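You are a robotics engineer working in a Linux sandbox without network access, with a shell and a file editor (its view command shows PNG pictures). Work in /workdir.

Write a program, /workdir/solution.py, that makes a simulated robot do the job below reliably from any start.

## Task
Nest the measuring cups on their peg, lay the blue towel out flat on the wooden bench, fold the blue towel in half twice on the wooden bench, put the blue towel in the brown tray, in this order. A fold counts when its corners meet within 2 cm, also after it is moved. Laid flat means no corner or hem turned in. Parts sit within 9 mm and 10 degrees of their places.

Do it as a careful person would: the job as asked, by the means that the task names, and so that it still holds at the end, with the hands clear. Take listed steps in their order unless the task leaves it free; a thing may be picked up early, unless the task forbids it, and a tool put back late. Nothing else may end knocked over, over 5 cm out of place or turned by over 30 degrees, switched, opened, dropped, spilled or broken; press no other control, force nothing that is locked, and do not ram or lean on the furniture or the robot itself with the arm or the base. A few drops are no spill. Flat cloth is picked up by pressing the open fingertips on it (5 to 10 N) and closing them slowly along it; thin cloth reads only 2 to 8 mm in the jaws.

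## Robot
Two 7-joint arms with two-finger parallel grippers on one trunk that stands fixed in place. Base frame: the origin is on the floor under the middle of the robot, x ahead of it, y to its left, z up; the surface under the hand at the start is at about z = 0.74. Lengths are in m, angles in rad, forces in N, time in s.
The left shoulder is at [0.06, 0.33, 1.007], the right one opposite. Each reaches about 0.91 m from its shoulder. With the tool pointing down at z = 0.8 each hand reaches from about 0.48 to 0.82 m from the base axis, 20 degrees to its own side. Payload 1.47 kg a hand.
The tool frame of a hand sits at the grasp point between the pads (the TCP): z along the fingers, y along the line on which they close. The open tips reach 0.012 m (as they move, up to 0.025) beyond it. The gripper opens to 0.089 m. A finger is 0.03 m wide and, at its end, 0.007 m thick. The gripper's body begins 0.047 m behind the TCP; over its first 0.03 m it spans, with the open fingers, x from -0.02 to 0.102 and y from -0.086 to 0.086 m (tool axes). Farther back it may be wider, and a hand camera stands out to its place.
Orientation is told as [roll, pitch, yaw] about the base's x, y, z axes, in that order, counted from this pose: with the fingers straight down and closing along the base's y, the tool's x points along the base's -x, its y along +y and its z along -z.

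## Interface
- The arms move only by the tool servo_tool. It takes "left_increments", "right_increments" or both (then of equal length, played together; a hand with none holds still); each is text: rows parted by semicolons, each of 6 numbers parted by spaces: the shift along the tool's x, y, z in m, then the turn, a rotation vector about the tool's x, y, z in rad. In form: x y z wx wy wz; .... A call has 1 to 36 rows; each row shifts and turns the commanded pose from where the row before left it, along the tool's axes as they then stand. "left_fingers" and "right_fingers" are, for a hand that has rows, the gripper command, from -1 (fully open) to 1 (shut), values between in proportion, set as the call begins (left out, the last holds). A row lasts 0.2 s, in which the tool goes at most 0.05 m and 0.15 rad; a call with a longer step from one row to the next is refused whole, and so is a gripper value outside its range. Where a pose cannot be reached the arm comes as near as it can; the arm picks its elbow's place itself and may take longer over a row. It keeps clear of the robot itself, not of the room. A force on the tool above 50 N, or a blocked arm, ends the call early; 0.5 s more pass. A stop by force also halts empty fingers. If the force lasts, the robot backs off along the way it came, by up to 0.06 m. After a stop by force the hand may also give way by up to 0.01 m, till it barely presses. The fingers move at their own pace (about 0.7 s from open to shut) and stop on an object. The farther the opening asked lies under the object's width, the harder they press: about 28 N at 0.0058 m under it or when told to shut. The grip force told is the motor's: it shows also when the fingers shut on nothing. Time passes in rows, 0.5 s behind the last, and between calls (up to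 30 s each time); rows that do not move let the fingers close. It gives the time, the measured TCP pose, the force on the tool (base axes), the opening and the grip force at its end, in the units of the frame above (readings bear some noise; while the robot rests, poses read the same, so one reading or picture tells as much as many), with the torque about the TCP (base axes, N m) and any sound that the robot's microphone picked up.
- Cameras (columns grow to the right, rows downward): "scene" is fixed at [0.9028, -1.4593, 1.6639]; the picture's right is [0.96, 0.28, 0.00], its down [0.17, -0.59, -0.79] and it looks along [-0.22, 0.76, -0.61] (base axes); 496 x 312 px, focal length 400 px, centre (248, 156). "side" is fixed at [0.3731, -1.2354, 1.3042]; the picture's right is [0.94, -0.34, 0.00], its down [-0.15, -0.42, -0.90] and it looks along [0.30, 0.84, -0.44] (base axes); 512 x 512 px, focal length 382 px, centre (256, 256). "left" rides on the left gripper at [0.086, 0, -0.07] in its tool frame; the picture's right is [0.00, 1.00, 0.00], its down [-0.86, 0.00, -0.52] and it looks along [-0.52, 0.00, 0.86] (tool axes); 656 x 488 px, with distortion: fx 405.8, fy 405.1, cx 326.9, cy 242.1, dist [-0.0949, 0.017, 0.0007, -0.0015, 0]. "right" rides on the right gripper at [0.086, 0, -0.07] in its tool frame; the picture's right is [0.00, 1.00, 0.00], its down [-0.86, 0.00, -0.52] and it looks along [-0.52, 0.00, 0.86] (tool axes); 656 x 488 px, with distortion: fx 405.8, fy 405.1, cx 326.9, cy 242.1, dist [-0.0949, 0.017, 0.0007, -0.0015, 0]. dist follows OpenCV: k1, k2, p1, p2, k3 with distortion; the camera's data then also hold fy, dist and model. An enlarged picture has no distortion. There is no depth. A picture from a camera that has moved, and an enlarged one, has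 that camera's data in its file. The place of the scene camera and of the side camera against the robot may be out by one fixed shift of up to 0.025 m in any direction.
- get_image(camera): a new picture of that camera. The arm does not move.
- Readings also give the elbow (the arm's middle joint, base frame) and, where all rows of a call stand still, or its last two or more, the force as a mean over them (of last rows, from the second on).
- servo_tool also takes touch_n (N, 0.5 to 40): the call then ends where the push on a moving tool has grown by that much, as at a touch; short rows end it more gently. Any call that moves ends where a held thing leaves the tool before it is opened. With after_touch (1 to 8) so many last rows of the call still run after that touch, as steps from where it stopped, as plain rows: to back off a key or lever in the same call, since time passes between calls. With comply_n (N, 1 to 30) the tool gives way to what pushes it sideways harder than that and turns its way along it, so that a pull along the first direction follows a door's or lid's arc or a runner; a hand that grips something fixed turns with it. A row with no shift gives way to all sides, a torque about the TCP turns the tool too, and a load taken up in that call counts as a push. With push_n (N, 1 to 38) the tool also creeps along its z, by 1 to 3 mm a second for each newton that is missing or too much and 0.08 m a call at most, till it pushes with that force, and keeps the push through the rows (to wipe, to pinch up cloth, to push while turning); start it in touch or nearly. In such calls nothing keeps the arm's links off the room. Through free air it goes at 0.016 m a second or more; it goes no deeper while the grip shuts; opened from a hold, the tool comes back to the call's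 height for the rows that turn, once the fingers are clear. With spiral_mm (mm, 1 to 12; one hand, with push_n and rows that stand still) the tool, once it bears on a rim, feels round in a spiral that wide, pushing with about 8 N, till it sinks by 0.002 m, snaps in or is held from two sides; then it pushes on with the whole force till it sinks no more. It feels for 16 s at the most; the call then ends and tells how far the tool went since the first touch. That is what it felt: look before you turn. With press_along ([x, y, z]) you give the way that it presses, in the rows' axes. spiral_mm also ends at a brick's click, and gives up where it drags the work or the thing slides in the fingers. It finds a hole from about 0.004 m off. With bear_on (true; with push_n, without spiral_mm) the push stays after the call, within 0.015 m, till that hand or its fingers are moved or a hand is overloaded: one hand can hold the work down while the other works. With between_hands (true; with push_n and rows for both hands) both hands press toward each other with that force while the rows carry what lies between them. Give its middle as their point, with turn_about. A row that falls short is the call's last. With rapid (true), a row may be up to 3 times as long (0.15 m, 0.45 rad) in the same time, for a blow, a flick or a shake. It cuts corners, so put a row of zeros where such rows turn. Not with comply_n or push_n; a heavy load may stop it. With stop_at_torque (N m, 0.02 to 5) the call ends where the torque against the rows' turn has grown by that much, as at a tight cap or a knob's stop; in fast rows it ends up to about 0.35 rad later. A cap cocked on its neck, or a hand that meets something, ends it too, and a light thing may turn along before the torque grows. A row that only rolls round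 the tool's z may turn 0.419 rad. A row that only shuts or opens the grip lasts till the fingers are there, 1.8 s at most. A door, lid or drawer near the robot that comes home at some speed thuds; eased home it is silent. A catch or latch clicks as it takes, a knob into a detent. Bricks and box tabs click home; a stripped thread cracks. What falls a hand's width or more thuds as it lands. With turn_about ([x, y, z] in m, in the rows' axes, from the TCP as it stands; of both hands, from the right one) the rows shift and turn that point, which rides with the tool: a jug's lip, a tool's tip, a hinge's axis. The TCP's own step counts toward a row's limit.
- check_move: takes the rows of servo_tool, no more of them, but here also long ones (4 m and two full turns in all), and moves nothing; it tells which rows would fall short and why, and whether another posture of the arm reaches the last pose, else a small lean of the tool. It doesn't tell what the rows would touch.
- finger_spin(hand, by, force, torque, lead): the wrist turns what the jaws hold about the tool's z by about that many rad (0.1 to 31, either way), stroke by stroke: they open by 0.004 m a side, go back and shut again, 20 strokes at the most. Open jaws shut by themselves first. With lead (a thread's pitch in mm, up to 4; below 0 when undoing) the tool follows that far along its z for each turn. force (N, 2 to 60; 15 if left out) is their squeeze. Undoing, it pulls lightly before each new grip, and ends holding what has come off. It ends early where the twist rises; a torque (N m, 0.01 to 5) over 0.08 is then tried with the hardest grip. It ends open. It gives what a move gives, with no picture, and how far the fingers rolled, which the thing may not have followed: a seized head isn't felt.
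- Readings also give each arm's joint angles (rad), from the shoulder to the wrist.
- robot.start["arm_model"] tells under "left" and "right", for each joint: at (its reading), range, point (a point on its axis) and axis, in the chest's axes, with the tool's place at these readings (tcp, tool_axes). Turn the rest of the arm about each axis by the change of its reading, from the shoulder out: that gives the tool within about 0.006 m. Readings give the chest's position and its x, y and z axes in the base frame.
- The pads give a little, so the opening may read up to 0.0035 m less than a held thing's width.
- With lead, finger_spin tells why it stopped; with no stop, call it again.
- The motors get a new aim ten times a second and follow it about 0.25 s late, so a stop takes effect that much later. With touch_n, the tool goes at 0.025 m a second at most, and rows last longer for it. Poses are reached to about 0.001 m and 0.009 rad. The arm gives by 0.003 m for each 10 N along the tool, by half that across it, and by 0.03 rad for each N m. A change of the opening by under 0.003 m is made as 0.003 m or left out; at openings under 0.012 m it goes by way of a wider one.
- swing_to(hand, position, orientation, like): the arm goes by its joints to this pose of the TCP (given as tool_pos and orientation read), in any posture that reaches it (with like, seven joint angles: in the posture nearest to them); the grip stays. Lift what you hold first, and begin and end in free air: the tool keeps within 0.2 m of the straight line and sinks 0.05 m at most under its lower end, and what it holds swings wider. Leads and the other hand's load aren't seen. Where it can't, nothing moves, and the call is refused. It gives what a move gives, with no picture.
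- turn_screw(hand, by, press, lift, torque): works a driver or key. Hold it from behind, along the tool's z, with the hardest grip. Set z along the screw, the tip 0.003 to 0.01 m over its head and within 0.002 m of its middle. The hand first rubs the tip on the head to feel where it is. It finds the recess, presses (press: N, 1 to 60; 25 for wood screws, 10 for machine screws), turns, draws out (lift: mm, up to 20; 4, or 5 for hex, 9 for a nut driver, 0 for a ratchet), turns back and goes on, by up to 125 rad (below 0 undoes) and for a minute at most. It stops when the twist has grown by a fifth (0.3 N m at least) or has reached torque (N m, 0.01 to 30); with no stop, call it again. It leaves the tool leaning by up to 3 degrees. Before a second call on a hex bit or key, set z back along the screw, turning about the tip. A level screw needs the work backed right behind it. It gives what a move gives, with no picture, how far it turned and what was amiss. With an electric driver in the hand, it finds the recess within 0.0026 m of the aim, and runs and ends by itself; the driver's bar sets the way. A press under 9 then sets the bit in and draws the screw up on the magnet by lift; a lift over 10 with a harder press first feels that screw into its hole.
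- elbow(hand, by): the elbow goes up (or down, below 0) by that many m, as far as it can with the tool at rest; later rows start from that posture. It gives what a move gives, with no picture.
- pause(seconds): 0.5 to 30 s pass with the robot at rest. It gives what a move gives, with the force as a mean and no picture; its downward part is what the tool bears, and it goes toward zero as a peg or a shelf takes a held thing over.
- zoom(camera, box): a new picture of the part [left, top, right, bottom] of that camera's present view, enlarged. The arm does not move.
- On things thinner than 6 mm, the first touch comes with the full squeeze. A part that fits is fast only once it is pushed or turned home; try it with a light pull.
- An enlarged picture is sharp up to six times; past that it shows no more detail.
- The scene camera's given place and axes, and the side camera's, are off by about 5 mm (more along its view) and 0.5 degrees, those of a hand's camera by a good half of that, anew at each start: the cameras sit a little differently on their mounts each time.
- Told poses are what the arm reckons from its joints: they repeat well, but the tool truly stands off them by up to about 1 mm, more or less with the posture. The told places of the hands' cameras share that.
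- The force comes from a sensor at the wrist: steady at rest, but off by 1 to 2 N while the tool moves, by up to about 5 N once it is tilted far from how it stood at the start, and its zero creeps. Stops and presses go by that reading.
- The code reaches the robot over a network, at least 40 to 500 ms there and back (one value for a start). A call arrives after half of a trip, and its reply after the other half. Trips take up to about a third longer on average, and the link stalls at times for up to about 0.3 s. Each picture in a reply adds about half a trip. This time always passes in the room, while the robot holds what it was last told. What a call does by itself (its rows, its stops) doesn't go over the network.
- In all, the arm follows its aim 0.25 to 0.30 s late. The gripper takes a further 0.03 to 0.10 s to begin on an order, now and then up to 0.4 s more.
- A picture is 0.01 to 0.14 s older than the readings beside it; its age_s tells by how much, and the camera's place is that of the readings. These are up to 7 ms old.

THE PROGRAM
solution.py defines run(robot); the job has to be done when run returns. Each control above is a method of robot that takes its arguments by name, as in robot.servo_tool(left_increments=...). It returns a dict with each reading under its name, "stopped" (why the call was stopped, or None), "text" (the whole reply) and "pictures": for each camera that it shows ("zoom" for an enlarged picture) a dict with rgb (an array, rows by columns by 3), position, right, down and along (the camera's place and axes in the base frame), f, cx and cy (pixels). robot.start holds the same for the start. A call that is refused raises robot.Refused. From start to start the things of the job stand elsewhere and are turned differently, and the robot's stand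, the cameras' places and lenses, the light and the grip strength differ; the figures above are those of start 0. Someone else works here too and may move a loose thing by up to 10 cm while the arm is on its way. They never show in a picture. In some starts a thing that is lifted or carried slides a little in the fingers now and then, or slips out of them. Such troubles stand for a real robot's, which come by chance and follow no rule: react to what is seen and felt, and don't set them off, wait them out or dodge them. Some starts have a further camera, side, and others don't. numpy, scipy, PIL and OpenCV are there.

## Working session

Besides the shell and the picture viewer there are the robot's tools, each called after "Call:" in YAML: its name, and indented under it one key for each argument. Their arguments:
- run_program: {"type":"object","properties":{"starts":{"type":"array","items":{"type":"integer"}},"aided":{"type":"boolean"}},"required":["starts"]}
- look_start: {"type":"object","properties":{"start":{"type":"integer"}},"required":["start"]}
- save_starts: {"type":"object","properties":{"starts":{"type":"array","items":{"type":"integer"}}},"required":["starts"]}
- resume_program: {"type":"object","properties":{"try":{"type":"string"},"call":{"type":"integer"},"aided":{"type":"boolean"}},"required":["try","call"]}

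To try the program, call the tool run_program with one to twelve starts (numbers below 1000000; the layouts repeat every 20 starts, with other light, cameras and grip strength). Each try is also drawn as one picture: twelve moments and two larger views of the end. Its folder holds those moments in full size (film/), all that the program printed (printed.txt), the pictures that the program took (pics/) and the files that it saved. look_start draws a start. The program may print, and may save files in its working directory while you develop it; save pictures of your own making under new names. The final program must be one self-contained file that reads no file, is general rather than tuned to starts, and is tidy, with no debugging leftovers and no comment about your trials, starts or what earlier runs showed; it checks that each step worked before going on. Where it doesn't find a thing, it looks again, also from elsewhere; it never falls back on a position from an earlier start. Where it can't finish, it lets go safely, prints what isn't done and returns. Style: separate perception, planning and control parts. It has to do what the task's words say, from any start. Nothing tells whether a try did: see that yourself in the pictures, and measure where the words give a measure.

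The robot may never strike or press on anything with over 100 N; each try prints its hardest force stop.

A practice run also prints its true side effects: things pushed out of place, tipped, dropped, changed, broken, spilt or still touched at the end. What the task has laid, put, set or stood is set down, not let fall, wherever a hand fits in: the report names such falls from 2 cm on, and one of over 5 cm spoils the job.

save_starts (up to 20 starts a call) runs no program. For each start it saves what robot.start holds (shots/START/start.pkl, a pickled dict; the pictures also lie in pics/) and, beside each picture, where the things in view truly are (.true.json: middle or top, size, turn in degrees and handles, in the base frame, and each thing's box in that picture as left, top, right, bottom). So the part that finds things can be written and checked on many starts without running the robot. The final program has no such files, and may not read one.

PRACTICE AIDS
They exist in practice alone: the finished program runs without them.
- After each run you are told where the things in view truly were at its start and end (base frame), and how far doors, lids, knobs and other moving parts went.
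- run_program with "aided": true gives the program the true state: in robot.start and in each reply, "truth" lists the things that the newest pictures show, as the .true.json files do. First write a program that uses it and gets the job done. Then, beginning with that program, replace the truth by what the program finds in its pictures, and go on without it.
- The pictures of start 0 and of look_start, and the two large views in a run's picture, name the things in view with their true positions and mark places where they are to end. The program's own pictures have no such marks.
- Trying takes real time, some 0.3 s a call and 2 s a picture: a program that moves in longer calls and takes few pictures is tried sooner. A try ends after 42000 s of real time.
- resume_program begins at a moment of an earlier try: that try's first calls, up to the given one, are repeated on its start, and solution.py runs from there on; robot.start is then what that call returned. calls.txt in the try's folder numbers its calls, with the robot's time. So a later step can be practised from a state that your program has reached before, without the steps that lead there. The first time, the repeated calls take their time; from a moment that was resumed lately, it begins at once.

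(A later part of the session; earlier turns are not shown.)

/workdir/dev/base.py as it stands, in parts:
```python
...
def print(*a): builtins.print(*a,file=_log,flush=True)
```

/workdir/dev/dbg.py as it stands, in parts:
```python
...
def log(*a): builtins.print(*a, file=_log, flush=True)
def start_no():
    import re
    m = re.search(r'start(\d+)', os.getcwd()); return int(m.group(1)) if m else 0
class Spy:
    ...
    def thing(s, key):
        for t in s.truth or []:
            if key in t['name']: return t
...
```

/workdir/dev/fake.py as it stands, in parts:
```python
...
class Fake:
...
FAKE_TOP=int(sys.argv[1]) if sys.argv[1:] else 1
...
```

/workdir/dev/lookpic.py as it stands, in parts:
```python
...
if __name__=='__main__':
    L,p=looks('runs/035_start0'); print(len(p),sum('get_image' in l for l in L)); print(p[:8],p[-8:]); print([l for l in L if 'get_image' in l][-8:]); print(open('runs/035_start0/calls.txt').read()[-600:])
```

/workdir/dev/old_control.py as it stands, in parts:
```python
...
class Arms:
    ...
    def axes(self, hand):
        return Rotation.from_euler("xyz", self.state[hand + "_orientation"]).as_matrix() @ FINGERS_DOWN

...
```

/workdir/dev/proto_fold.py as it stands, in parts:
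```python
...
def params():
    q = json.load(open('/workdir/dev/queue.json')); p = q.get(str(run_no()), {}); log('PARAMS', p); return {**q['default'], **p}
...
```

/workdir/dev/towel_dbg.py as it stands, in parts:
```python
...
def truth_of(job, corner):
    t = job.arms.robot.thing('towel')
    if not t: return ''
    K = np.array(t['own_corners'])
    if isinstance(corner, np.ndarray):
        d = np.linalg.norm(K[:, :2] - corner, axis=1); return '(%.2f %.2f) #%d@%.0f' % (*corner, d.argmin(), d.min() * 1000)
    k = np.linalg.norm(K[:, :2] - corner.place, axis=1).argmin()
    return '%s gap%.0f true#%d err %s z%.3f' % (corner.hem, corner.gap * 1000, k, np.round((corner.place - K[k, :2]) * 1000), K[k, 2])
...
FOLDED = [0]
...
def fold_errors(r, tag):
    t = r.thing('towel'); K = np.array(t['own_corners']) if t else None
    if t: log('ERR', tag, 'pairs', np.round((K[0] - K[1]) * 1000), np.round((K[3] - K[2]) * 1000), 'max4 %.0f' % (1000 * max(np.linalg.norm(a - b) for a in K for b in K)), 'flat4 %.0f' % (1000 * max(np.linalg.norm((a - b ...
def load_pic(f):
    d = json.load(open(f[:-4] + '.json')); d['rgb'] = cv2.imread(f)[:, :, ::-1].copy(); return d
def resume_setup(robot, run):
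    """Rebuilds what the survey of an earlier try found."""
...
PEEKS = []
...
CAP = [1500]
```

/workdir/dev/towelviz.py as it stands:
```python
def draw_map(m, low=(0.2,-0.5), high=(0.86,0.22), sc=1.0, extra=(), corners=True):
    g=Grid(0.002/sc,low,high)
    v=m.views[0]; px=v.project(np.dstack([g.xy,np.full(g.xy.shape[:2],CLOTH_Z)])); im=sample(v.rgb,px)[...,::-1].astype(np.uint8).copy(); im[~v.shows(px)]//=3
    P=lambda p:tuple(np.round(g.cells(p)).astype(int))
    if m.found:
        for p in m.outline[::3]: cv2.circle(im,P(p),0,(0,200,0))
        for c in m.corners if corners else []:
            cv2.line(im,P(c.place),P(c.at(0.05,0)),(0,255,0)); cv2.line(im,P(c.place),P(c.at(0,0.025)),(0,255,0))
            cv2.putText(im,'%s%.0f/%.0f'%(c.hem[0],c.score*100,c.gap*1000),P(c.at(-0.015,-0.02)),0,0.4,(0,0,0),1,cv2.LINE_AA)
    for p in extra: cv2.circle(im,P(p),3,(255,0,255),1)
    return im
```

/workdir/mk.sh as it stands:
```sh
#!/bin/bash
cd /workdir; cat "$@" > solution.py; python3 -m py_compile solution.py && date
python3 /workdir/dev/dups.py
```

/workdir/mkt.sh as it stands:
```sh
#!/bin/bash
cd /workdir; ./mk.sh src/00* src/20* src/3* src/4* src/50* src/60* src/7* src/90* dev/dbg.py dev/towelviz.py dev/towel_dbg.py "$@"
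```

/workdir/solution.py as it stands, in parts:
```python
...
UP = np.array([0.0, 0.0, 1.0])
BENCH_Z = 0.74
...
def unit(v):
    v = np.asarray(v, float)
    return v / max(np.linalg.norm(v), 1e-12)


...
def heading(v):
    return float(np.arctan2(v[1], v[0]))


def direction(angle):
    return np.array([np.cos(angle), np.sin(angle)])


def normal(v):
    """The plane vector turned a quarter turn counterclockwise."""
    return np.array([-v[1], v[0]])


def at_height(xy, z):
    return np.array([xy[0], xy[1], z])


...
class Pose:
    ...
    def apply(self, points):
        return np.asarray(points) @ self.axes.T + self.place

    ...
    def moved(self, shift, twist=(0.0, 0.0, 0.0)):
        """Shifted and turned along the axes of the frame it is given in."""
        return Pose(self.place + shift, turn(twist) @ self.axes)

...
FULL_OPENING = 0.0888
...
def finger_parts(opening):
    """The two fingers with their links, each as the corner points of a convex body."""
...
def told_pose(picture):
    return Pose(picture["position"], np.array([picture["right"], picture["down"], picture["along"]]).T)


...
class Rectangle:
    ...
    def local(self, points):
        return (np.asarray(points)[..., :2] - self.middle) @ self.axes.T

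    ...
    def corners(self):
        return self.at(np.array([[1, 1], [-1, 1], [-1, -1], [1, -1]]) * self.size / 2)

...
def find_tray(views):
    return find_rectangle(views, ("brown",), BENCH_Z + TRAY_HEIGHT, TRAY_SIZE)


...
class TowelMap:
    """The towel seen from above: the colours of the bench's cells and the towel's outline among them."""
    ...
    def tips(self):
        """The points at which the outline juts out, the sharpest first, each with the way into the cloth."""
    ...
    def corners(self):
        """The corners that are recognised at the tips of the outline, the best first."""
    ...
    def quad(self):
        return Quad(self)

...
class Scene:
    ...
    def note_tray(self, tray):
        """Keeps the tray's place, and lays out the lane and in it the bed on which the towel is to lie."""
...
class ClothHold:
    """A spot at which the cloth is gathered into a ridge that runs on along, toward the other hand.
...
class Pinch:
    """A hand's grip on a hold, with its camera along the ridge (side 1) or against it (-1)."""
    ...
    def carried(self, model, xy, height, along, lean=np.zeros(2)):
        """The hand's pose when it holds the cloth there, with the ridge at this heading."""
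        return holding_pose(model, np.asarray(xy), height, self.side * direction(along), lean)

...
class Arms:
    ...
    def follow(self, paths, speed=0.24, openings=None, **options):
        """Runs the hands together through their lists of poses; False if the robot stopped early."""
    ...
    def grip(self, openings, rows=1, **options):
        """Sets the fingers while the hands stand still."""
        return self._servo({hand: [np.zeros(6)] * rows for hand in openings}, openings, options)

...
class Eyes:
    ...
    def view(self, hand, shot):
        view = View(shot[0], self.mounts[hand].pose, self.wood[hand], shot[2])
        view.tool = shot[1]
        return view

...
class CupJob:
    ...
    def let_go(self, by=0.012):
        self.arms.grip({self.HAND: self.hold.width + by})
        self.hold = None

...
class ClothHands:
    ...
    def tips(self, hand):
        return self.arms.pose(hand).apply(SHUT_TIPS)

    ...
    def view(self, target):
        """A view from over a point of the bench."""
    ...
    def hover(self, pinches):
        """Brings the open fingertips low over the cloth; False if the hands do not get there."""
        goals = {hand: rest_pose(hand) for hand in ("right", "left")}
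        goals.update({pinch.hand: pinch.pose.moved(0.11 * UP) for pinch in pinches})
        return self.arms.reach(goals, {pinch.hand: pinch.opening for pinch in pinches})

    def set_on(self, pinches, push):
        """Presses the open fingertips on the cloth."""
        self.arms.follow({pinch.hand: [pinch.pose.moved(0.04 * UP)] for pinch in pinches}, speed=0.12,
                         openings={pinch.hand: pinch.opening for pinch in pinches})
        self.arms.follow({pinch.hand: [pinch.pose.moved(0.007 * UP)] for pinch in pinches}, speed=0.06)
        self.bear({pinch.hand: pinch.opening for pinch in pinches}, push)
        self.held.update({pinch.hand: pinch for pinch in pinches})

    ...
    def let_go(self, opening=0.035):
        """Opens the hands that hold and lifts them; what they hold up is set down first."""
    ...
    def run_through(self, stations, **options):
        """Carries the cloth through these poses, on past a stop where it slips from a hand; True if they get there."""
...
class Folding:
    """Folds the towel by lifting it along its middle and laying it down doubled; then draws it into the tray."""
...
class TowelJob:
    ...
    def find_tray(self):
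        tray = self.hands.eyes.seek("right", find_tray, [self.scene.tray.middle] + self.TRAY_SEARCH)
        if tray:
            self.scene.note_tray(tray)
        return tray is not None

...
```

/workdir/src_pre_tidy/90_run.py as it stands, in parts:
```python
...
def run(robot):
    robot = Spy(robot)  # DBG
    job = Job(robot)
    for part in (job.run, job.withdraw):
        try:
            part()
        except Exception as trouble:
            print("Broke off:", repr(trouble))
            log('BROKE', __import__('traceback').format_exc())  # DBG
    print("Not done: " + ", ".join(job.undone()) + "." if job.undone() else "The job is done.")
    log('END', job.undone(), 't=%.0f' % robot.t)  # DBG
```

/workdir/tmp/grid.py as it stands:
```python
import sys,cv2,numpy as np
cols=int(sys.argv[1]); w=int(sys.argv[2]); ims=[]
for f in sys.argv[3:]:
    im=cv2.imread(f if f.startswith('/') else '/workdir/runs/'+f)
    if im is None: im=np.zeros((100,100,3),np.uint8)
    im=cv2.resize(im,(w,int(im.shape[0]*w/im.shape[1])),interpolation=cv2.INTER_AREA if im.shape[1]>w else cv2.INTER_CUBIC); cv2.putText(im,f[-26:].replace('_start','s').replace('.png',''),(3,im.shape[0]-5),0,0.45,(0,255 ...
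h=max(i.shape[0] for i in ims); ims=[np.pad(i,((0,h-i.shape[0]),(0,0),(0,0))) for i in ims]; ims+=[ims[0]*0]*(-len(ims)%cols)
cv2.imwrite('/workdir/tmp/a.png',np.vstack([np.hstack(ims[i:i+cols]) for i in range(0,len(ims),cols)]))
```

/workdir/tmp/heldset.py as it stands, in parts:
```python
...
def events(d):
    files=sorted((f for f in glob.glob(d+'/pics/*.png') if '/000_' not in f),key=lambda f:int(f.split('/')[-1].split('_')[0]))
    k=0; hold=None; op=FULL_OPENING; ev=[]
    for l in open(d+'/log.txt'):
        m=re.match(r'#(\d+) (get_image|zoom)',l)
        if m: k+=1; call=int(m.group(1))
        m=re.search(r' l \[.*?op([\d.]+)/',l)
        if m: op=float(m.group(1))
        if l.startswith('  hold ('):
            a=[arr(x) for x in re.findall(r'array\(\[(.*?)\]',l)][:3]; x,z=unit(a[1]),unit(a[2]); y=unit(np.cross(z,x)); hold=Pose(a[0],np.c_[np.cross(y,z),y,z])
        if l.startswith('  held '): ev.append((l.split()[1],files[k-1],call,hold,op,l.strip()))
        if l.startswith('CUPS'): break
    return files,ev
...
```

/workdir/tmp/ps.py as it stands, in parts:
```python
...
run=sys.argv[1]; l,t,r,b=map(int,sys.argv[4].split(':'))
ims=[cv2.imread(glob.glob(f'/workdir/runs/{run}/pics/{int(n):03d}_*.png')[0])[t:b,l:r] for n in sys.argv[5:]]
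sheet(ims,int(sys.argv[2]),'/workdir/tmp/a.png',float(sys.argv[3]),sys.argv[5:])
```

```bash
cd /workdir; cat src/20_vision.py | sed -n 1,140p; cat src/35_bench.py; cat dev/fake.py
```

```text
# ----------------------------------------------------------------------------
# Perception: pictures and colours
# ----------------------------------------------------------------------------
# Each colour is a line in the plane of log(red / green) and log(blue / green), counted from the bench's wood.
SHADES = {
    "wood": [(-0.04, 0.12), (0.02, -0.14)],
    "grey": [(-0.30, 0.45), (-0.285, 0.41)],
    "white": [(-0.21, 0.36), (-0.12, 0.22)],
    "teal": [(-0.5, 0.39), (-2.0, 0.24)],
    "yellow": [(-0.04, -0.28), (0.16, -2.0)],
    "pink": [(0.0, 0.44), (1.2, 0.65)],
    "orange": [(0.2, 0.0), (0.3, -0.4), (0.9, -2.0)],
    "brown": [(0.0, 0.26), (0.1, 0.2), (0.16, 0.1)],
    "blue": [(-0.38, 0.62), (-0.8, 0.95)],
}
SHADE_STEP, SHADE_SPAN = 0.01, 2.0


@lru_cache(maxsize=None)
def shade_distances(name):
    """For every hue of the table, how far it lies from this colour's line."""
    steps = np.arange(-SHADE_SPAN, SHADE_SPAN, SHADE_STEP)
    hues, line = np.dstack(np.meshgrid(steps, steps)), np.array(SHADES[name])
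    distances = []
    for a, b in zip(line[:-1], line[1:]):
        share = np.clip((hues - a) @ (b - a) / ((b - a) @ (b - a)), 0, 1)
        distances.append(np.linalg.norm(hues - a - share[..., None] * (b - a), axis=-1))
    return np.min(distances, 0).astype(np.float32)


@lru_cache(maxsize=None)
def shade_table(names):
    """For every hue of the table, from 0 to 1, how much nearer it is to one of these colours than to the rest."""
    own = np.min([shade_distances(name) for name in names], 0)
    rest = np.min([shade_distances(name) for name in SHADES if name not in names], 0)
    return np.clip(0.5 + 1.0 * (rest - own) / (rest + own + 0.01), 0, 1)


def sample(image, pixels):
    """The image's values at a table of pixels."""
    return cv2.remap(image, pixels.astype(np.float32), None, cv2.INTER_LINEAR, borderMode=cv2.BORDER_REPLICATE)


class Camera:
    """A lens at a pose, whose axes are the picture's right, its down and the way it looks."""

    def __init__(self, picture, pose):
        self.pose = pose
        self.focal = np.array([picture["f"], picture.get("fy", picture["f"])])
        self.centre = np.array([picture["cx"], picture["cy"]]) - 0.5
        self.dist = np.array(picture.get("dist", np.zeros(5)), float)
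        self.size = np.array(picture["rgb"].shape[1::-1])

    def _distort(self, ideal):
        k1, k2, p1, p2, k3 = self.dist
        x, y = ideal[..., 0], ideal[..., 1]
        r2 = np.minimum(x * x + y * y, 2.0)
        gain = 1 + r2 * (k1 + r2 * (k2 + r2 * k3))
        return np.stack([x * gain + 2 * p1 * x * y + p2 * (r2 + 2 * x * x),
                         y * gain + 2 * p2 * x * y + p1 * (r2 + 2 * y * y)], -1)

    def flatten(self, points):
        """Points as an ideal camera of focal length 1 would see them."""
        local = (np.asarray(points) - self.pose.place) @ self.pose.axes
        return local[..., :2] / np.maximum(local[..., 2:], 5e-3)

    def project(self, points):
        return self._distort(self.flatten(points)) * self.focal + self.centre

    def rays(self, pixels):
        seen = (np.asarray(pixels, float) - self.centre) / self.focal
        ideal = seen.copy()
        for _ in range(6):
            ideal += seen - self._distort(ideal)
        return np.concatenate([ideal, np.ones_like(ideal[..., :1])], -1) @ self.pose.axes.T

    def on_plane(self, pixels, z):
        rays = self.rays(pixels)
        return self.pose.place + rays * ((z - self.pose.place[2]) / np.minimum(rays[..., 2:], -1e-3))

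    def paint(self, parts):
        """The mask of the pixels that these convex bodies cover."""
        mask = np.zeros(self.size[::-1], np.uint8)
        for part in parts:
            corners = np.clip(self.project(part), -5000, 5000).round().astype(np.int32)
            cv2.fillConvexPoly(mask, cv2.convexHull(corners), 1)
        return mask


def told_pose(picture):
    return Pose(picture["position"], np.array([picture["right"], picture["down"], picture["along"]]).T)


class View(Camera):
    """One picture: its hues counted from the wood's, and the part of it that the robot does not hide."""

    def __init__(self, picture, mount=Pose(), wood=None, hiding=()):
        self.told = told_pose(picture)
        super().__init__(picture, self.told * mount)
        self.rgb = cv2.GaussianBlur(picture["rgb"].astype(np.float32), (0, 0), 0.8)
        logs = np.log(self.rgb + 4)
        self.hues = logs[..., ::2] - logs[..., 1:2]
        self.free = np.ones(self.size[::-1], np.uint8)
        self.hide(hiding)
        self.wood = self._commonest_warm_hue() if wood is None else wood
        self.hues -= self.wood
        self._likeness = {}

    def hide(self, parts):
        self.free &= 1 - cv2.dilate(self.paint(parts), np.ones((7, 7), np.uint8))

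    def _commonest_warm_hue(self):
        lit = self.rgb[..., 1] > 0.5 * np.percentile(self.rgb[..., 1], 90)
        hues = self.hues[lit & (self.free > 0) & (self.hues[..., 0] - self.hues[..., 1] > 0.25)][::5]
        if not len(hues):
            return np.array([0.19, -0.43], np.float32)
        wood = np.median(hues, 0)
        for spread in (0.25, 0.15, 0.1):
            gaps = np.linalg.norm(hues - wood, axis=1)
            wood = np.median(hues[gaps <= max(spread, gaps.min())], 0)
        return wood

    def take_as_wood(self, points):
        """Counts the hues from those at these bare points of the bench."""
        self.hues -= np.median(sample(self.hues, self.project(points)[None])[0], 0)
        self._likeness = {}

    def likeness(self, *names):
        """From 0 to 1, how much each pixel looks like one of these colours."""
        if names not in self._likeness:
            self._likeness[names] = sample(shade_table(names), (self.hues + SHADE_SPAN) / SHADE_STEP)
        return self._likeness[names]

    def shows(self, pixels):
        inside = np.all((pixels >= 2) & (pixels < self.size - 3), axis=-1)
        index = np.clip(pixels, 0, self.size - 1).astype(int)
        return inside & (self.free[index[..., 1], index[..., 0]] > 0)



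# ----------------------------------------------------------------------------
# Perception: the bench from above
# ----------------------------------------------------------------------------
BOARD_SIZE, TRAY_SIZE, TRAY_HEIGHT, TRAY_FLOOR = (0.36, 0.23), (0.29, 0.225), 0.035, 0.006


class Grid:
    """A level map of the bench: rows run along x and columns along y."""

    def __init__(self, step, low=(0.1, -0.8), high=(1.1, 0.75)):
        self.step, self.low = step, np.array(low)
        self.xy = np.dstack(np.meshgrid(*(np.arange(a, b, step) for a, b in zip(low, high)), indexing="ij"))

    def cells(self, xy):
        """Plane points as (column, row)."""
        return ((np.asarray(xy)[..., :2] - self.low) / self.step)[..., ::-1]

    def points(self, cells):
        return np.asarray(cells, float)[..., ::-1] * self.step + self.low

    def likeness(self, views, z, *colours):
        """For each group of colours, the mean likeness of the cells at this height; then how many views show them."""
        points = np.dstack([self.xy, np.full(self.xy.shape[:2], z)])
        sums, count = np.zeros((len(colours),) + points.shape[:2], np.float32), np.zeros(points.shape[:2], np.float32)
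        for view in views:
            pixels = view.project(points)
            shown = view.shows(pixels) & ((points - view.pose.place) @ view.pose.axes[:, 2] > 0.05)
            sums += [sample(view.likeness(*names), pixels) * shown for names in colours]
            count += shown
        return (*(sums / np.maximum(count, 1)), count)


class Rectangle:
    """A rectangle in the plane: its middle, the heading of its first side, and the lengths of both."""

    def __init__(self, middle, angle, size):
        self.middle, self.angle, self.size = np.array(middle[:2], float), float(angle), np.array(size, float)
        self.axes = np.array([direction(angle), normal(direction(angle))])

    def local(self, points):
        return (np.asarray(points)[..., :2] - self.middle) @ self.axes.T

    def at(self, local):
        return self.middle + np.asarray(local) @ self.axes

    def corners(self):
        return self.at(np.array([[1, 1], [-1, 1], [-1, -1], [1, -1]]) * self.size / 2)

    def border(self):
        return np.linspace(self.corners(), np.roll(self.corners(), 1, 0), 12, endpoint=False).reshape(-1, 2)

    def gap(self, points):
        """How far each point lies outside; below zero inside."""
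        beyond = np.abs(self.local(points)) - self.size / 2
        return np.linalg.norm(np.maximum(beyond, 0), axis=-1) + np.minimum(beyond.max(-1), 0)


def best_rectangle(grid, worth, size, angles):
    """The rectangle of this size that holds the most worth, and its mean worth."""
    best, side = (None, -np.inf), int(np.hypot(*worth.shape))
    window = tuple(int(length / grid.step / 2) * 2 + 1 for length in size)
    for angle in angles:
        frame = Rectangle(grid.xy.mean((0, 1)), angle, size)
        to_cells = np.c_[frame.axes.T[::-1], grid.cells(frame.at(np.full(2, -side / 2 * grid.step)))]
        turned = cv2.warpAffine(worth.astype(np.float32), to_cells, (side, side),
                                flags=cv2.INTER_LINEAR | cv2.WARP_INVERSE_MAP)
        _, mean, _, cell = cv2.minMaxLoc(cv2.blur(turned, window))
        if mean > best[1]:
            best = Rectangle(frame.at((np.array(cell) - side / 2) * grid.step), angle, size), mean
    return best


def find_rectangle(views, colours, z, size):
    """A flat thing of known colours and size on the bench, or None."""
    grid = Grid(0.005)
    own, wood, count = grid.likeness(views, z, colours, ("wood",))
    bare = cv2.morphologyEx((wood > 0.7).astype(np.uint8), cv2.MORPH_OPEN, np.ones((7, 7), np.uint8))
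    bench = cv2.fillConvexPoly(bare.copy(), cv2.convexHull(cv2.findNonZero(bare)), 1) if bare.any() else bare
    worth = np.where(bench, own - 0.3 - 0.7 * wood, -0.5) * (count > 0)
    coarse, mean = best_rectangle(grid, worth, size, np.arange(-np.pi / 2, np.pi / 2, 0.1))
    if mean < 0.08:
        return None
    grid = Grid(0.002, coarse.middle - 0.24, coarse.middle + 0.24)
    own, count = grid.likeness(views, z, colours)
    near = np.abs(coarse.gap(grid.xy)) < 0.03
    return best_rectangle(grid, (own - 0.5) * (count > 0) * near + 0.5 * (coarse.gap(grid.xy) <= -0.03), size,
                          coarse.angle + np.arange(-0.08, 0.09, 0.01))[0]


def find_board(views):
    return find_rectangle(views, ("grey", "white"), BENCH_Z + BOARD_THICK, BOARD_SIZE)


def find_tray(views):
    return find_rectangle(views, ("brown",), BENCH_Z + TRAY_HEIGHT, TRAY_SIZE)


def find_bench_edge(views):
    """How far ahead of the robot the bench begins."""
    grid = Grid(0.003, (0.12, -0.6), (0.42, 0.4))
    wood, count = grid.likeness(views, BENCH_Z, ("wood",))
    share = (wood > 0.6).sum(1) / np.maximum((count > 0).sum(1), 1)
    step = [share[row:row + 6].min() - share[row - 6:row].mean() for row in range(6, len(share) - 6)]
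    return float(grid.xy[6 + np.argmax(step), 0, 0])
"""A kinematic stand-in for the robot with painted pictures, to catch plain coding errors before a try."""
import pickle, sys, os, inspect
os.makedirs('/workdir/tmp/fake_start1', exist_ok=True); os.chdir('/workdir/tmp/fake_start1'); open('log.txt','w').close()
exec(open('/workdir/solution.py').read())
WOOD, BLU, WHI, BRO, GRE = (190, 150, 95), (50, 85, 150), (185, 180, 165), (120, 85, 65), (110, 120, 120)
class Fake:
    class Refused(Exception): pass
    def __init__(s):
        s.start = pickle.load(open('/workdir/shots/1/start.pkl','rb')); s.st = dict(s.start); s.st.pop('pictures')
        s.M = {h: Kinematics(s.start, h) for h in HANDS}
        s.cam = {h: s.pose(h).inverse() * told_pose(s.start['pictures'][h]) for h in HANDS}
        s.stage = 0; s.tray = Rectangle((0.45, -0.42), 0.05, TRAY_SIZE); s.board = Rectangle((0.5, 0.36), 0.0, BOARD_SIZE)
    def pose(s,h): return Pose(s.st[h+'_tool_pos'], Rotation.from_euler('xyz', s.st[h+'_orientation']).as_matrix() @ FINGERS_DOWN)
    def put(s,h,p):
        s.st[h+'_tool_pos']=list(p.place); s.st[h+'_orientation']=list(Rotation.from_matrix(p.axes@FINGERS_DOWN).as_euler('xyz'))
        j=s.M[h].posture(p)
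        if j is None: print('OUT OF REACH',h,p.place,p.axes[:,2])
        else: s.st[h+'_joint angles']=list(j)
    def servo_tool(s, **kw):
        names=[f.function for f in inspect.stack()]
        for n,k in (('spread',1),('smooth',2),('first',3),('second',4),('put_away',5)):
            if n in names and 'seek' not in names: s.stage=k
        for h in HANDS:
            if h+'_increments' in kw:
                p=s.pose(h); rows=[np.array(r.split(),float) for r in kw[h+'_increments'].split(';')]
                for r in rows:
                    assert np.linalg.norm(r[:3])<=0.05 and np.linalg.norm(r[3:])<=0.15; p=p*Pose(r[:3],turn(r[3:]))
                s.put(h,p)
                if h+'_fingers' in kw: s.st[h+'_opening']=max(0.0035,(1-kw[h+'_fingers'])/2*FULL_OPENING)
        s.st['time']+=0.5+0.2*len(rows); return dict(s.st,stopped=None,text='')
    def pause(s,seconds): return dict(s.st,stopped=None,text='')
    def swing_to(s,hand,position,orientation,like): s.put(hand,Pose(position,Rotation.from_euler('xyz',orientation).as_matrix()@FINGERS_DOWN)); return s.pause(0)
    def get_image(s,camera):
        p=dict(s.start['pictures'][camera])
        if camera in HANDS:
            q=s.pose(camera)*s.cam[camera]; p.update(position=q.place,right=q.axes[:,0],down=q.axes[:,1],along=q.axes[:,2])
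        c=Camera(p,told_pose(p)); px=np.dstack(np.meshgrid(*map(np.arange,c.size))); xy=c.on_plane(px,0.742)[...,:2]
        im=np.zeros(xy.shape[:2]+(3,),np.uint8)+30; im[xy[...,0]>0.216]=WOOD
        im[s.tray.gap(c.on_plane(px,0.775))<0]=BRO; im[s.board.gap(xy)<0]=GRE
        t=[Rectangle((0.5,-0.03),0.2,(0.42,0.33)),Rectangle((0.36,-0.03),0,(0.45,0.336)),Rectangle((0.48,-0.03),0,(0.45,0.336)),Rectangle((0.39,-0.03),0,(0.23,0.338)),Rectangle((0.44,-0.03),np.pi/2*FAKE_TOP,(0.229,0.173)),Rectangle(s.tray.middle,0.05+np.pi*(FAKE_TOP<0),(0.232,0.177))][s.stage]
        u=t.local(xy)[...,0]+t.size[0]/2; on=(t.gap(xy)<0)&(xy[...,0]>0.216)
        im[on]=WHI; im[on&((u+0.002)%0.065<0.021)]=BLU
        p['rgb']=cv2.GaussianBlur(im,(0,0),0.8); return {'pictures':{camera:p}}
CupJob.run=lambda self: self.nested.update({n:Pose() for n in INNER_CUPS}) or True
SKIP_CUPS=lambda job: False
FAKE_TOP=int(sys.argv[1]) if sys.argv[1:] else 1
run(Fake())
```

```bash
cd /workdir; cat > tmp/cp.py <<'E'
# usage: cp.py run  -> pairs calls.txt get_image calls with the picture files
import sys,glob
d='/workdir/runs/'+sys.argv[1]
C=[l.split() for l in open(d+'/calls.txt')]
G=[c for c in C if c[-1] in('get_image','zoom')]
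P=sorted((f.split('/')[-1] for f in glob.glob(d+'/pics/*.png') if '/000_' not in f),key=lambda f:int(f.split('_')[0]))
print(len(G),len(P)); print(' '.join('%s@%s(%s)'%(p[:-4].replace('_right','r').replace('_left','l'),g[0],g[1].split('.')[0]) for p,g in zip(P,G)))
E
python3 tmp/cp.py 047_start101; python3 tmp/cp.py 047_start109;  python3 tmp/cp.py 047_start102
```

```text
100 100
001l@1(0) 002r@2(0) 004l@4(4) 005r@5(4) 008l@7(7) 009r@8(8) 011l@10(11) 012r@11(12) 016l@14(20) 020l@17(23) 025l@21(31) 027l@23(34) 030l@25(37) 037l@31(45) 040l@33(49) 046l@38(57) 051l@42(65) 054l@44(68) 056l@46(71) 064l@52(79) 066l@54(83) 070l@57(90) 075l@61(99) 078l@63(103) 080l@65(106) 087l@71(114) 090l@73(118) 093l@76(121) 098l@80(129) 101l@82(132) 103l@84(135) 110l@90(143) 112r@92(147) 116r@95(155) 141r@116(203) 167r@138(260) 189r@158(308) 205r@172(339) 229r@194(386) 253r@215(435) 274r@235(482) 290_scene@249(516) 294r@253(525) 304r@262(547) 313r@271(565) 315l@273(571) 316r@274(572) 319l@276(576) 320r@277(576) 341r@297(625) 343l@299(631) 344r@300(632) 373r@327(695) 376r@330(702) 393r@346(738) 395r@348(742) 417r@368(797) 440r@390(854) 461r@410(902) 479r@427(947) 487r@435(967) 495r@443(984) 498l@445(991) 499r@446(991) 501l@448(995) 502r@449(996) 523r@469(1044) 526l@472(1054) 527r@473(1054) 553r@498(1107) 555r@500(1109) 575r@520(1152) 597r@541(1206) 619r@562(1262) 640r@582(1309) 660r@602(1352) 681r@622(1400) 702r@642(1443) 722r@662(1489) 743r@682(1539) 745r@684(1542) 766r@704(1590) 786r@724(1637) 807r@744(1683) 824r@761(1722) 832r@769(1743) 841r@778(1759) 859r@795(1801) 867r@803(1822) 875r@811(1839) 877l@813(1845) 878r@814(1846) 880l@816(1850) 881r@817(1850) 904r@839(1904) 906l@841(1910) 907r@842(1910) 933r@867(1970) 935r@869(1974) 951r@885(2009)
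219 219
001l@1(0) 002r@2(0) 004l@4(4) 005r@5(5) 008l@7(9) 009r@8(9) 012l@10(13) 013r@11(14) 017l@14(25) 021l@17(29) 026l@21(37) 029l@23(41) 031l@25(44) 039l@31(53) 042l@33(58) 045l@36(62) 050l@40(70) 053l@42(76) 056l@44(79) 064l@50(88) 066l@52(92) 070l@55(96) 075l@59(104) 078l@61(109) 080l@63(112) 088l@69(125) 090l@71(130) 093l@73(134) 095l@75(138) 098l@77(142) 109l@86(161) 111l@88(163) 113l@90(167) 117l@93(171) 122l@97(179) 124l@99(183) 126l@101(186) 133l@107(196) 136r@109(199) 138r@111(205) 162r@131(259) 181r@148(303) 193r@158(328) 204r@168(350) 223r@185(394) 232r@193(415) 241r@201(433) 243l@203(440) 244r@204(441) 246l@206(446) 248r@207(446) 270r@227(501) 273l@230(513) 274r@231(513) 303r@258(577) 305r@260(580) 328r@281(629) 351r@303(685) 373r@323(735) 394r@343(782) 416r@364(837) 434r@381(887) 443r@389(909) 452r@398(929) 470r@415(975) 478r@423(998) 488r@432(1019) 490l@434(1025) 491r@435(1026) 493l@437(1030) 494r@438(1031) 517r@460(1089) 519l@462(1096) 520r@463(1097) 548r@490(1160) 550r@492(1165) 567r@508(1198) 569r@510(1202) 590r@530(1261) 613r@552(1316) 634r@573(1366) 656r@594(1422) 679r@616(1479) 693_scene@630(1517) 697r@634(1524) 705r@642(1545) 714r@651(1564) 716l@653(1570) 717r@654(1571) 719l@656(1576) 720r@657(1576) 740r@676(1626) 748r@684(1647) 758r@694(1670) 779r@714(1720) 796r@731(1765) 805r@739(1787) 814r@748(1805) 816l@750(1811) 817r@751(1812) 819l@753(1816) 820r@754(1817) 839r@773(1868) 848r@781(1890) 858r@791(1911) 878r@811(1962) 896r@828(2010) 904r@836(2033) 918_scene@850(2069) 922r@854(2077) 930r@862(2099) 937r@869(2114) 957r@889(2167) 975r@906(2212) 983r@914(2234) 991r@922(2252) 993l@924(2259) 994r@925(2259) 996l@927(2264) 997r@928(2265) 1018r@948(2313) 1020l@950(2319) 1021r@951(2320) 1046r@976(2379) 1048r@978(2383) 1066r@995(2420) 1068r@997(2424) 1086r@1015(2470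) 1107r@1036(2520) 1128r@1056(2570) 1142_scene@1070(2608) 1146r@1074(2617) 1156r@1084(2643) 1166r@1094(2664) 1168l@1096(2671) 1169r@1097(2672) 1171l@1099(2676) 1172r@1100(2677) 1186_scene@1114(2715) 1194r@1122(2732) 1196r@1124(2735) 1206r@1134(2760) 1208r@1136(2764) 1216r@1144(2782) 1218r@1146(2784) 1239r@1167(2836) 1257r@1184(2881) 1266r@1193(2904) 1275r@1202(2925) 1293r@1220(2970) 1302r@1229(2995) 1312r@1238(3014) 1314l@1240(3021) 1315r@1241(3022) 1319l@1245(3029) 1320r@1246(3030) 1340r@1266(3077) 1357r@1283(3124) 1367r@1293(3151) 1377r@1302(3171) 1379l@1304(3178) 1380r@1305(3179) 1382l@1307(3183) 1383r@1308(3184) 1405r@1330(3240) 1413r@1338(3260) 1423r@1348(3281) 1443r@1368(3331) 1458r@1382(3363) 1478r@1402(3412) 1495r@1419(3451) 1503r@1427(3472) 1521r@1444(3521) 1529r@1452(3543) 1537r@1460(3561) 1539l@1462(3567) 1540r@1463(3568) 1542l@1465(3572) 1543r@1466(3573) 1565r@1488(3630) 1567r@1490(3633) 1581_scene@1504(3670) 1585r@1508(3679) 1593r@1516(3699) 1595r@1518(3703) 1604r@1527(3722) 1606r@1529(3725) 1623r@1546(3769) 1631r@1554(3791) 1641r@1564(3812) 1661r@1584(3862) 1681r@1603(3915) 1690r@1612(3937) 1699r@1621(3956) 1701l@1623(3962) 1702r@1624(3963) 1704l@1626(3968) 1705r@1627(3968) 1724r@1646(4023) 1732r@1654(4044) 1740r@1662(4062) 1761r@1682(4113) 1775r@1696(4146) 1792r@1713(4195) 1800r@1721(4217) 1808r@1729(4236) 1825r@1746(4279) 1834r@1754(4300) 1842r@1762(4317) 1844l@1764(4323) 1845r@1765(4324) 1847l@1767(4329) 1848r@1768(4329) 1870r@1790(4386) 1872l@1792(4393) 1873r@1793(4394) 1904r@1824(4466) 1906r@1826(4470) 1922r@1842(4506)
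57 57
001l@1(0) 002r@2(0) 004l@4(4) 005r@5(4) 008l@7(8) 009r@8(9) 011l@10(12) 012r@11(13) 017l@14(22) 021l@17(29) 026l@21(37) 029l@23(42) 031l@25(45) 039l@31(53) 041l@33(57) 045l@36(61) 050l@40(69) 053l@42(73) 055l@44(76) 063l@50(84) 065l@52(88) 069l@55(95) 074l@59(103) 077l@61(108) 079l@63(111) 086l@69(120) 089l@71(123) 095l@76(134) 100l@80(142) 102l@82(147) 105l@84(150) 112l@90(158) 114r@92(162) 117r@94(167) 141r@114(216) 167r@136(265) 183_scene@150(301) 187r@154(310) 197r@163(334) 208r@173(355) 211l@175(361) 212r@176(362) 214l@178(366) 215r@179(367) 238r@200(421) 247r@208(441) 256r@216(458) 258l@218(464) 259r@219(465) 261l@221(469) 262r@222(470) 286r@244(524) 289l@246(532) 290r@247(532) 319r@274(596) 321r@276(600) 338r@292(634)
```

```bash
cd /workdir; cat > dev/exp_carry.py <<'E'
CASES = {101: ('047', 373, 376), 109: ('047', 548, 550)}
P = dict(steps=True)
exec(open('/workdir/dev/params.py').read())
def stored_view(eyes, hand, file):
    p = load_pic(file); tool = told_pose(p) * eyes.tool_in_camera[hand]
    return eyes.view(hand, (p, tool, [tool.apply(part) for part in finger_parts(FULL_OPENING)]))
def snap(hands, tag, angle, cams=('scene', 'side')):
    r = hands.arms.robot; tip = hands.tips('right'); p = tip - at_height(0.06 * direction(angle), 0.02); ims = []
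    for cam in cams:
        if cam not in r.start['pictures']: continue
        d = r.start['pictures'][cam]; v = p - d['position']; z = v @ d['along']
        u, w = d['cx'] + d['f'] * (v @ d['right']) / z, d['cy'] + d['f'] * (v @ d['down']) / z
        hw, hh = int(d['f'] * 0.2 / z), int(d['f'] * 0.14 / z); H, W = d['rgb'].shape[:2]
        box = [int(np.clip(u - hw, 0, W - 2 * hw)), int(np.clip(w - hh, 0, H - 2 * hh))]; box += [box[0] + 2 * hw, box[1] + 2 * hh]
        im = r.zoom(camera=cam, box=box)['pictures']['zoom']['rgb'][:, :, ::-1]
        im = cv2.resize(im, (460, 322), interpolation=cv2.INTER_AREA); cv2.putText(im, tag, (3, 14), 0, 0.45, (0, 255, 255), 1)
        cv2.imwrite('%s_%02d.png' % (cam, len(PEEKS)), im)
    PEEKS.append(tag); t = r.thing('towel')
    if t:
        K = np.array(t['own_corners']); L = np.c_[(K[:, :2] - tip[:2]) @ direction(angle), (K[:, :2] - tip[:2]) @ normal(direction(angle)), K[:, 2] - 0.741]
        tray = hands.scene.tray
        log('SNAP', len(PEEKS) - 1, tag, 'past %.0f h %.0f' % (1000 * (tray.size[1] / 2 - tray.local(tip)[1]), 1000 * (tip[2] - BENCH_Z)), np.round(L * 1000).astype(int).tolist(), 'max4 %.0f' % (1000 * max(np.linalg.norm(a - b) for a in K for b in K)))
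def carry(folding, quad):
    self = folding; hands, arms, tray = self.hands, self.arms, self.scene.tray
    edge = unit(quad.corners[0] - quad.corners[3]); way = -normal(edge)
    pinch = Pinch("right", ClothHold(quad.middles[3] - 0.0075 * way + P.get('aside', 0.0) * edge, edge, -way), 1, 0.045, -0.22 * way)
    assert hands.hover([pinch])
    hands.set_on([pinch], 5)
    for opening, rows in ((0.03, 1), (0.016, 1), (0.0, 3)):
        shift = at_height(-np.cos(pinch.lean) * way * (arms.opening("right") - opening) / 2, 0.0)
        arms.follow({"right": [arms.aim["right"].moved(shift)] * rows}, openings={"right": opening}, push_n=5)
    arms.shift({"right": 0.02 * UP}, speed=0.1)
    log('  SCOOP', arms.opening('right'))
    path = P.get('plan', plan_drag)(hands.tips("right")[:2], way, tray)
    poses = [pinch.carried(self.models["right"], xy, height, angle + np.pi / 2, -P.get('lean', 0.3) * direction(angle)) for xy, height, angle in path]
    if P['steps']:
        snap(hands, 'scooped', heading(way), ('scene',))
        done = 0
        for k in P.get('at', [3] + list(range(6, len(poses) + 1))):
            hands.run_through([{"right": pose} for pose in poses[done:k]], speed=P.get('speed', 0.08)); done = k
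            snap(hands, 'step %d' % k, path[k - 1][2], P.get('cams', ('scene', 'side')))
    else:
        hands.run_through([{"right": pose} for pose in poses], speed=P.get('speed', 0.08))
        snap(hands, 'dragged', path[-1][2])
    arms.grip({"right": 0.03})
    arms.shift({"right": at_height(-0.012 * tray.axes[1], 0.015)}, speed=0.08)
    hands.let_go(0.03)
def run(robot):
    name, look, traylook = CASES[start_no()]
    r, arms, eyes, hands = resume_setup(robot, name)
    log('PARAMS', P)
    pic = lambda n: stored_view(eyes, 'right', '/workdir/runs/%s_start%d/pics/%03d_right.png' % (name, start_no(), n))
    towel = TowelMap([pic(look)], hands.scene); hands.scene.note_tray(find_tray([pic(traylook)]))
    FOLDED[0] = 3; CAP[0] = 1e9
    if r.thing('towel'): fold_errors(r, 'start')
    try:
        carry(Folding(hands), towel.quad)
        towel = hands.look(hands.scene.tray.middle); fold_errors(r, 'tray')
    except Exception: log('BROKE', __import__('traceback').format_exc())
E
echo "pass" > dev/params.py; ./mkt.sh dev/exp_carry.py; cat > tmp/offc.py <<'E'
import os,pickle
os.makedirs('/workdir/tmp/fake_start101',exist_ok=True); os.chdir('/workdir/tmp/fake_start101'); open('log.txt','w').close()
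exec(open('/workdir/solution.py').read())
src=open('/workdir/dev/fake.py').read(); src=src[src.index('WOOD,'):src.index('CupJob.run=')].replace('shots/1/','shots/101/'); import inspect; FAKE_TOP=1
exec(src)
Fake.zoom=lambda s,camera,box: (print(camera,box),{'pictures':{'zoom':s.start['pictures'][camera]}})[1]
run(Fake()); print(open('log.txt').read()[-1500:])
E
python3 tmp/offc.py
```

```text
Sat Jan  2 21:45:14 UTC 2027
scene [209, 120, 309, 190]
scene [214, 111, 312, 179]
side [91, 228, 227, 324]
scene [225, 107, 323, 175]
side [74, 231, 214, 329]
scene [225, 105, 321, 173]
side [76, 233, 216, 331]
scene [223, 101, 319, 167]
side [78, 232, 220, 332]
scene [219, 95, 315, 161]
side [83, 230, 227, 330]
scene [216, 87, 312, 153]
side [88, 226, 234, 328]
scene [213, 80, 307, 146]
side [94, 225, 244, 329]
scene [208, 74, 302, 140]
side [101, 228, 255, 334]
scene [206, 68, 298, 132]
side [109, 232, 265, 342]
scene [204, 65, 294, 127]
side [115, 244, 275, 356]
scene [204, 63, 290, 123]
side [121, 259, 285, 375]
scene [205, 59, 289, 117]
side [124, 276, 294, 394]
e
#46 t=31.3 w=0 servo[4]  r [ 0.442 -0.487  0.79 ] [-0.3   0.    2.91] F[0. 0. 0.] op0.0035/0 q[-0.6  0.2  0.1  2.4  0.4  0.7 -0.6]  
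#47 zoom scene
#48 zoom side
#49 t=32.0 w=0 servo[1] right_fi=0.32 r [ 0.442 -0.487  0.79 ] [-0.3   0.    2.91] F[0. 0. 0.] op0.0300/0 q[-0.6  0.2  0.1  2.4  0.4  0.7 -0.6]  
#50 t=32.9 w=0 servo[2]  r [ 0.439 -0.499  0.805] [-0.3   0.    2.91] F[0. 0. 0.] op0.0300/0 q[-0.6  0.2  0.1  2.4  0.4  0.8 -0.6]  
#51 t=33.6 w=0 servo[1] right_fi=0.32 r [ 0.439 -0.499  0.805] [-0.3   0.    2.91] F[0. 0. 0.] op0.0300/0 q[-0.6  0.2  0.1  2.4  0.4  0.8 -0.6]  
#52 t=34.5 w=0 servo[2]  r [ 0.439 -0.499  0.9  ] [-0.3   0.    2.91] F[0. 0. 0.] op0.0300/0 q[-0.6 -0.   0.   2.3  0.3  1.  -0.5]  
#53 t=38.6 w=0 servo[18] right_fi=-1.0 left_fin=-1.0 l [0.36 0.4  1.08] [-0.   -0.    3.14] F[0. 0. 0.] op0.0888/0 q[-0.2 -0.6 -0.   2.2  0.   1.5 -0.2] | r [ 0.459 -0.469  1.223] [-0.    0.37 -1.57] F[0. 0. 0.] op0.0888/0 q[-0.6  0.1  0.   1.2  0.4  2.  -2. ]  
#54 get_image right
#55 t=40.3 w=0 servo[6] right_fi=-1.0 left_fin=-1.0 l [0.36 0.4  1.08] [-0.   -0.    3.14] F[0. 0. 0.] op0.0888/0 q[-0.2 -0.6 -0.   2.2  0.   1.5 -0.2] | r [ 0.415 -0.247  1.223] [ 0.    0.37 -1.57] F[0. 0. 0.] op0.0888/0 q[-0.  -0.3  0.   1.7  0.4  1.8 -1.5]  
#56 get_image right
LOOK 1 call 56 t=40 held [] area 0.651 open None  None
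  QUAD sides [0.163 0.356 0.72  0.374] gaps [  1.   2. 121. 180.] len [293 344 394 417 420 420 420 419 420 420] wid [184 225 272 249 238 234 244 260 287 233]
```

Call:
resume_program:
  try: "047_start101"
  call: 330
  aided: true

```text
start 101: the program ran to its end; ended at 759 s after 51 calls; force stops 0; side effects: none; picture: runs/049_start101/film.png
truly, at the start (base frame, m): teal measuring cup middle [0.376, 0.245, 0.784], turned -93.0 degrees; yellow measuring cup middle [0.342, 0.414, 0.774], turned -36.0 degrees; pink measuring cup middle [0.528, 0.246, 0.772], turned -163.0 degrees; orange measuring cup middle [0.742, 0.291, 0.76], turned 142.0 degrees; white measuring cup middle [0.556, 0.413, 0.772], turned -145.0 degrees; blue towel middle [0.448, -0.02, 0.759], its own corners [[0.518, -0.128, 0.741], [0.47, 0.037, 0.741], [0.515, 0.026, 0.761], [0.332, -0.106, 0.742]], 29% lying open; wooden bench top [0.665, -0.06, 0.74], turned -90.0 degrees; linen tray top [0.459, -0.418, 0.746], turned -103.0 degrees; cup board middle [0.476, 0.299, 0.746], turned -93.0 degrees; brown tray middle [0.459, -0.418, 0.757], turned -103.0 degrees
truly, at the end (base frame, m): teal measuring cup middle [0.376, 0.245, 0.784], turned -93.0 degrees; yellow measuring cup middle [0.371, 0.245, 0.777], turned -93.0 degrees; pink measuring cup middle [0.368, 0.245, 0.782], turned -93.0 degrees; orange measuring cup middle [0.365, 0.244, 0.787], turned -93.0 degrees; white measuring cup middle [0.362, 0.245, 0.792], turned -93.0 degrees; blue towel middle [0.457, -0.4, 0.752], its own corners [[0.569, -0.339, 0.752], [0.532, -0.324, 0.788], [0.553, -0.332, 0.788], [0.582, -0.355, 0.758]], 28% lying open; wooden bench top [0.665, -0.06, 0.74],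 turned -90.0 degrees; linen tray top [0.459, -0.418, 0.746], turned -103.0 degrees; cup board middle [0.476, 0.299, 0.746], turned -93.0 degrees
```

```bash
cd /workdir; grep -vE '^#' runs/049_start101/log.txt | cut -c1-250; python3 tmp/grid.py 4 400 $(cd runs; ls 049_start101/scene_*.png)
```

```text
PARAMS {'steps': True}
ERR start pairs [4. 7. 0.] [49. 11.  4.] max4 70 flat4 70 top 0.762 [[-14, -11, 1], [-18, -19, 1], [-9, 10, 5], [40, 21, 9]]
  SCOOP 0.0019
SNAP 0 scooped past -295 h 18 [[-164, 86, 2], [-174, 74, 0], [-170, 103, 2], [-121, 120, 9]] max4 70
SNAP 1 step 3 past -200 h 35 [[-163, 73, 2], [-173, 59, 0], [-172, 88, 2], [-126, 111, 10]] max4 71
SNAP 2 step 6 past -160 h 35 [[-162, 67, 2], [-172, 51, 0], [-173, 81, 2], [-127, 106, 10]] max4 71
SNAP 3 step 7 past -146 h 35 [[-165, 73, 3], [-185, 47, 0], [-186, 77, 0], [-140, 102, 10]] max4 71
SNAP 4 step 8 past -130 h 42 [[-163, 72, 3], [-182, 44, 0], [-184, 73, 0], [-138, 99, 10]] max4 71
SNAP 5 step 9 past -108 h 56 [[-156, 70, 3], [-176, 43, 0], [-177, 71, 0], [-133, 98, 9]] max4 71
SNAP 6 step 10 past -80 h 72 [[-143, 74, 3], [-164, 46, 0], [-165, 74, 0], [-118, 101, 9]] max4 72
SNAP 7 step 11 past -50 h 84 [[-132, 76, 3], [-152, 47, 0], [-153, 77, 0], [-105, 102, 9]] max4 72
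SNAP 8 step 12 past -14 h 84 [[-132, 78, 3], [-153, 46, 0], [-154, 76, 0], [-107, 101, 9]] max4 73
SNAP 9 step 13 past 26 h 85 [[-137, 80, 3], [-160, 46, 1], [-160, 76, 0], [-114, 100, 9]] max4 71
SNAP 10 step 14 past 72 h 66 [[-157, 80, 1], [-184, 41, 0], [-185, 69, 2], [-139, 97, 9]] max4 73
SNAP 11 step 15 past 122 h 45 [[-152, 85, 12], [-183, 48, 0], [-185, 73, 0], [-146, 103, 11]] max4 67
SNAP 12 step 16 past 176 h 24 [[-165, 89, 11], [-171, 50, 47], [-168, 72, 47], [-152, 106, 17]] max4 66
LOOK 1 call 51 t=759 held [] area 0.295 open 0.28  [[0.569, -0.339, 0.752], [0.532, -0.324, 0.788], [0.553, -0.332, 0.788], [0.582, -0.355, 0.758]]
  QUAD sides [0.263 0.187 0.221 0.197] gaps [24. 26.  3. 13.] len [226 258 255 249 246 240 235 231 227 228] wid [172 185 187 195 196 196 195 190 184 180]
ERR tray pairs [ 37. -15. -36.] [ 29. -23. -30.] max4 66 flat4 59 top 0.788 [[10, -2, 11], [-27, 14, 47], [-6, 6, 47], [23, -17, 17]]
```

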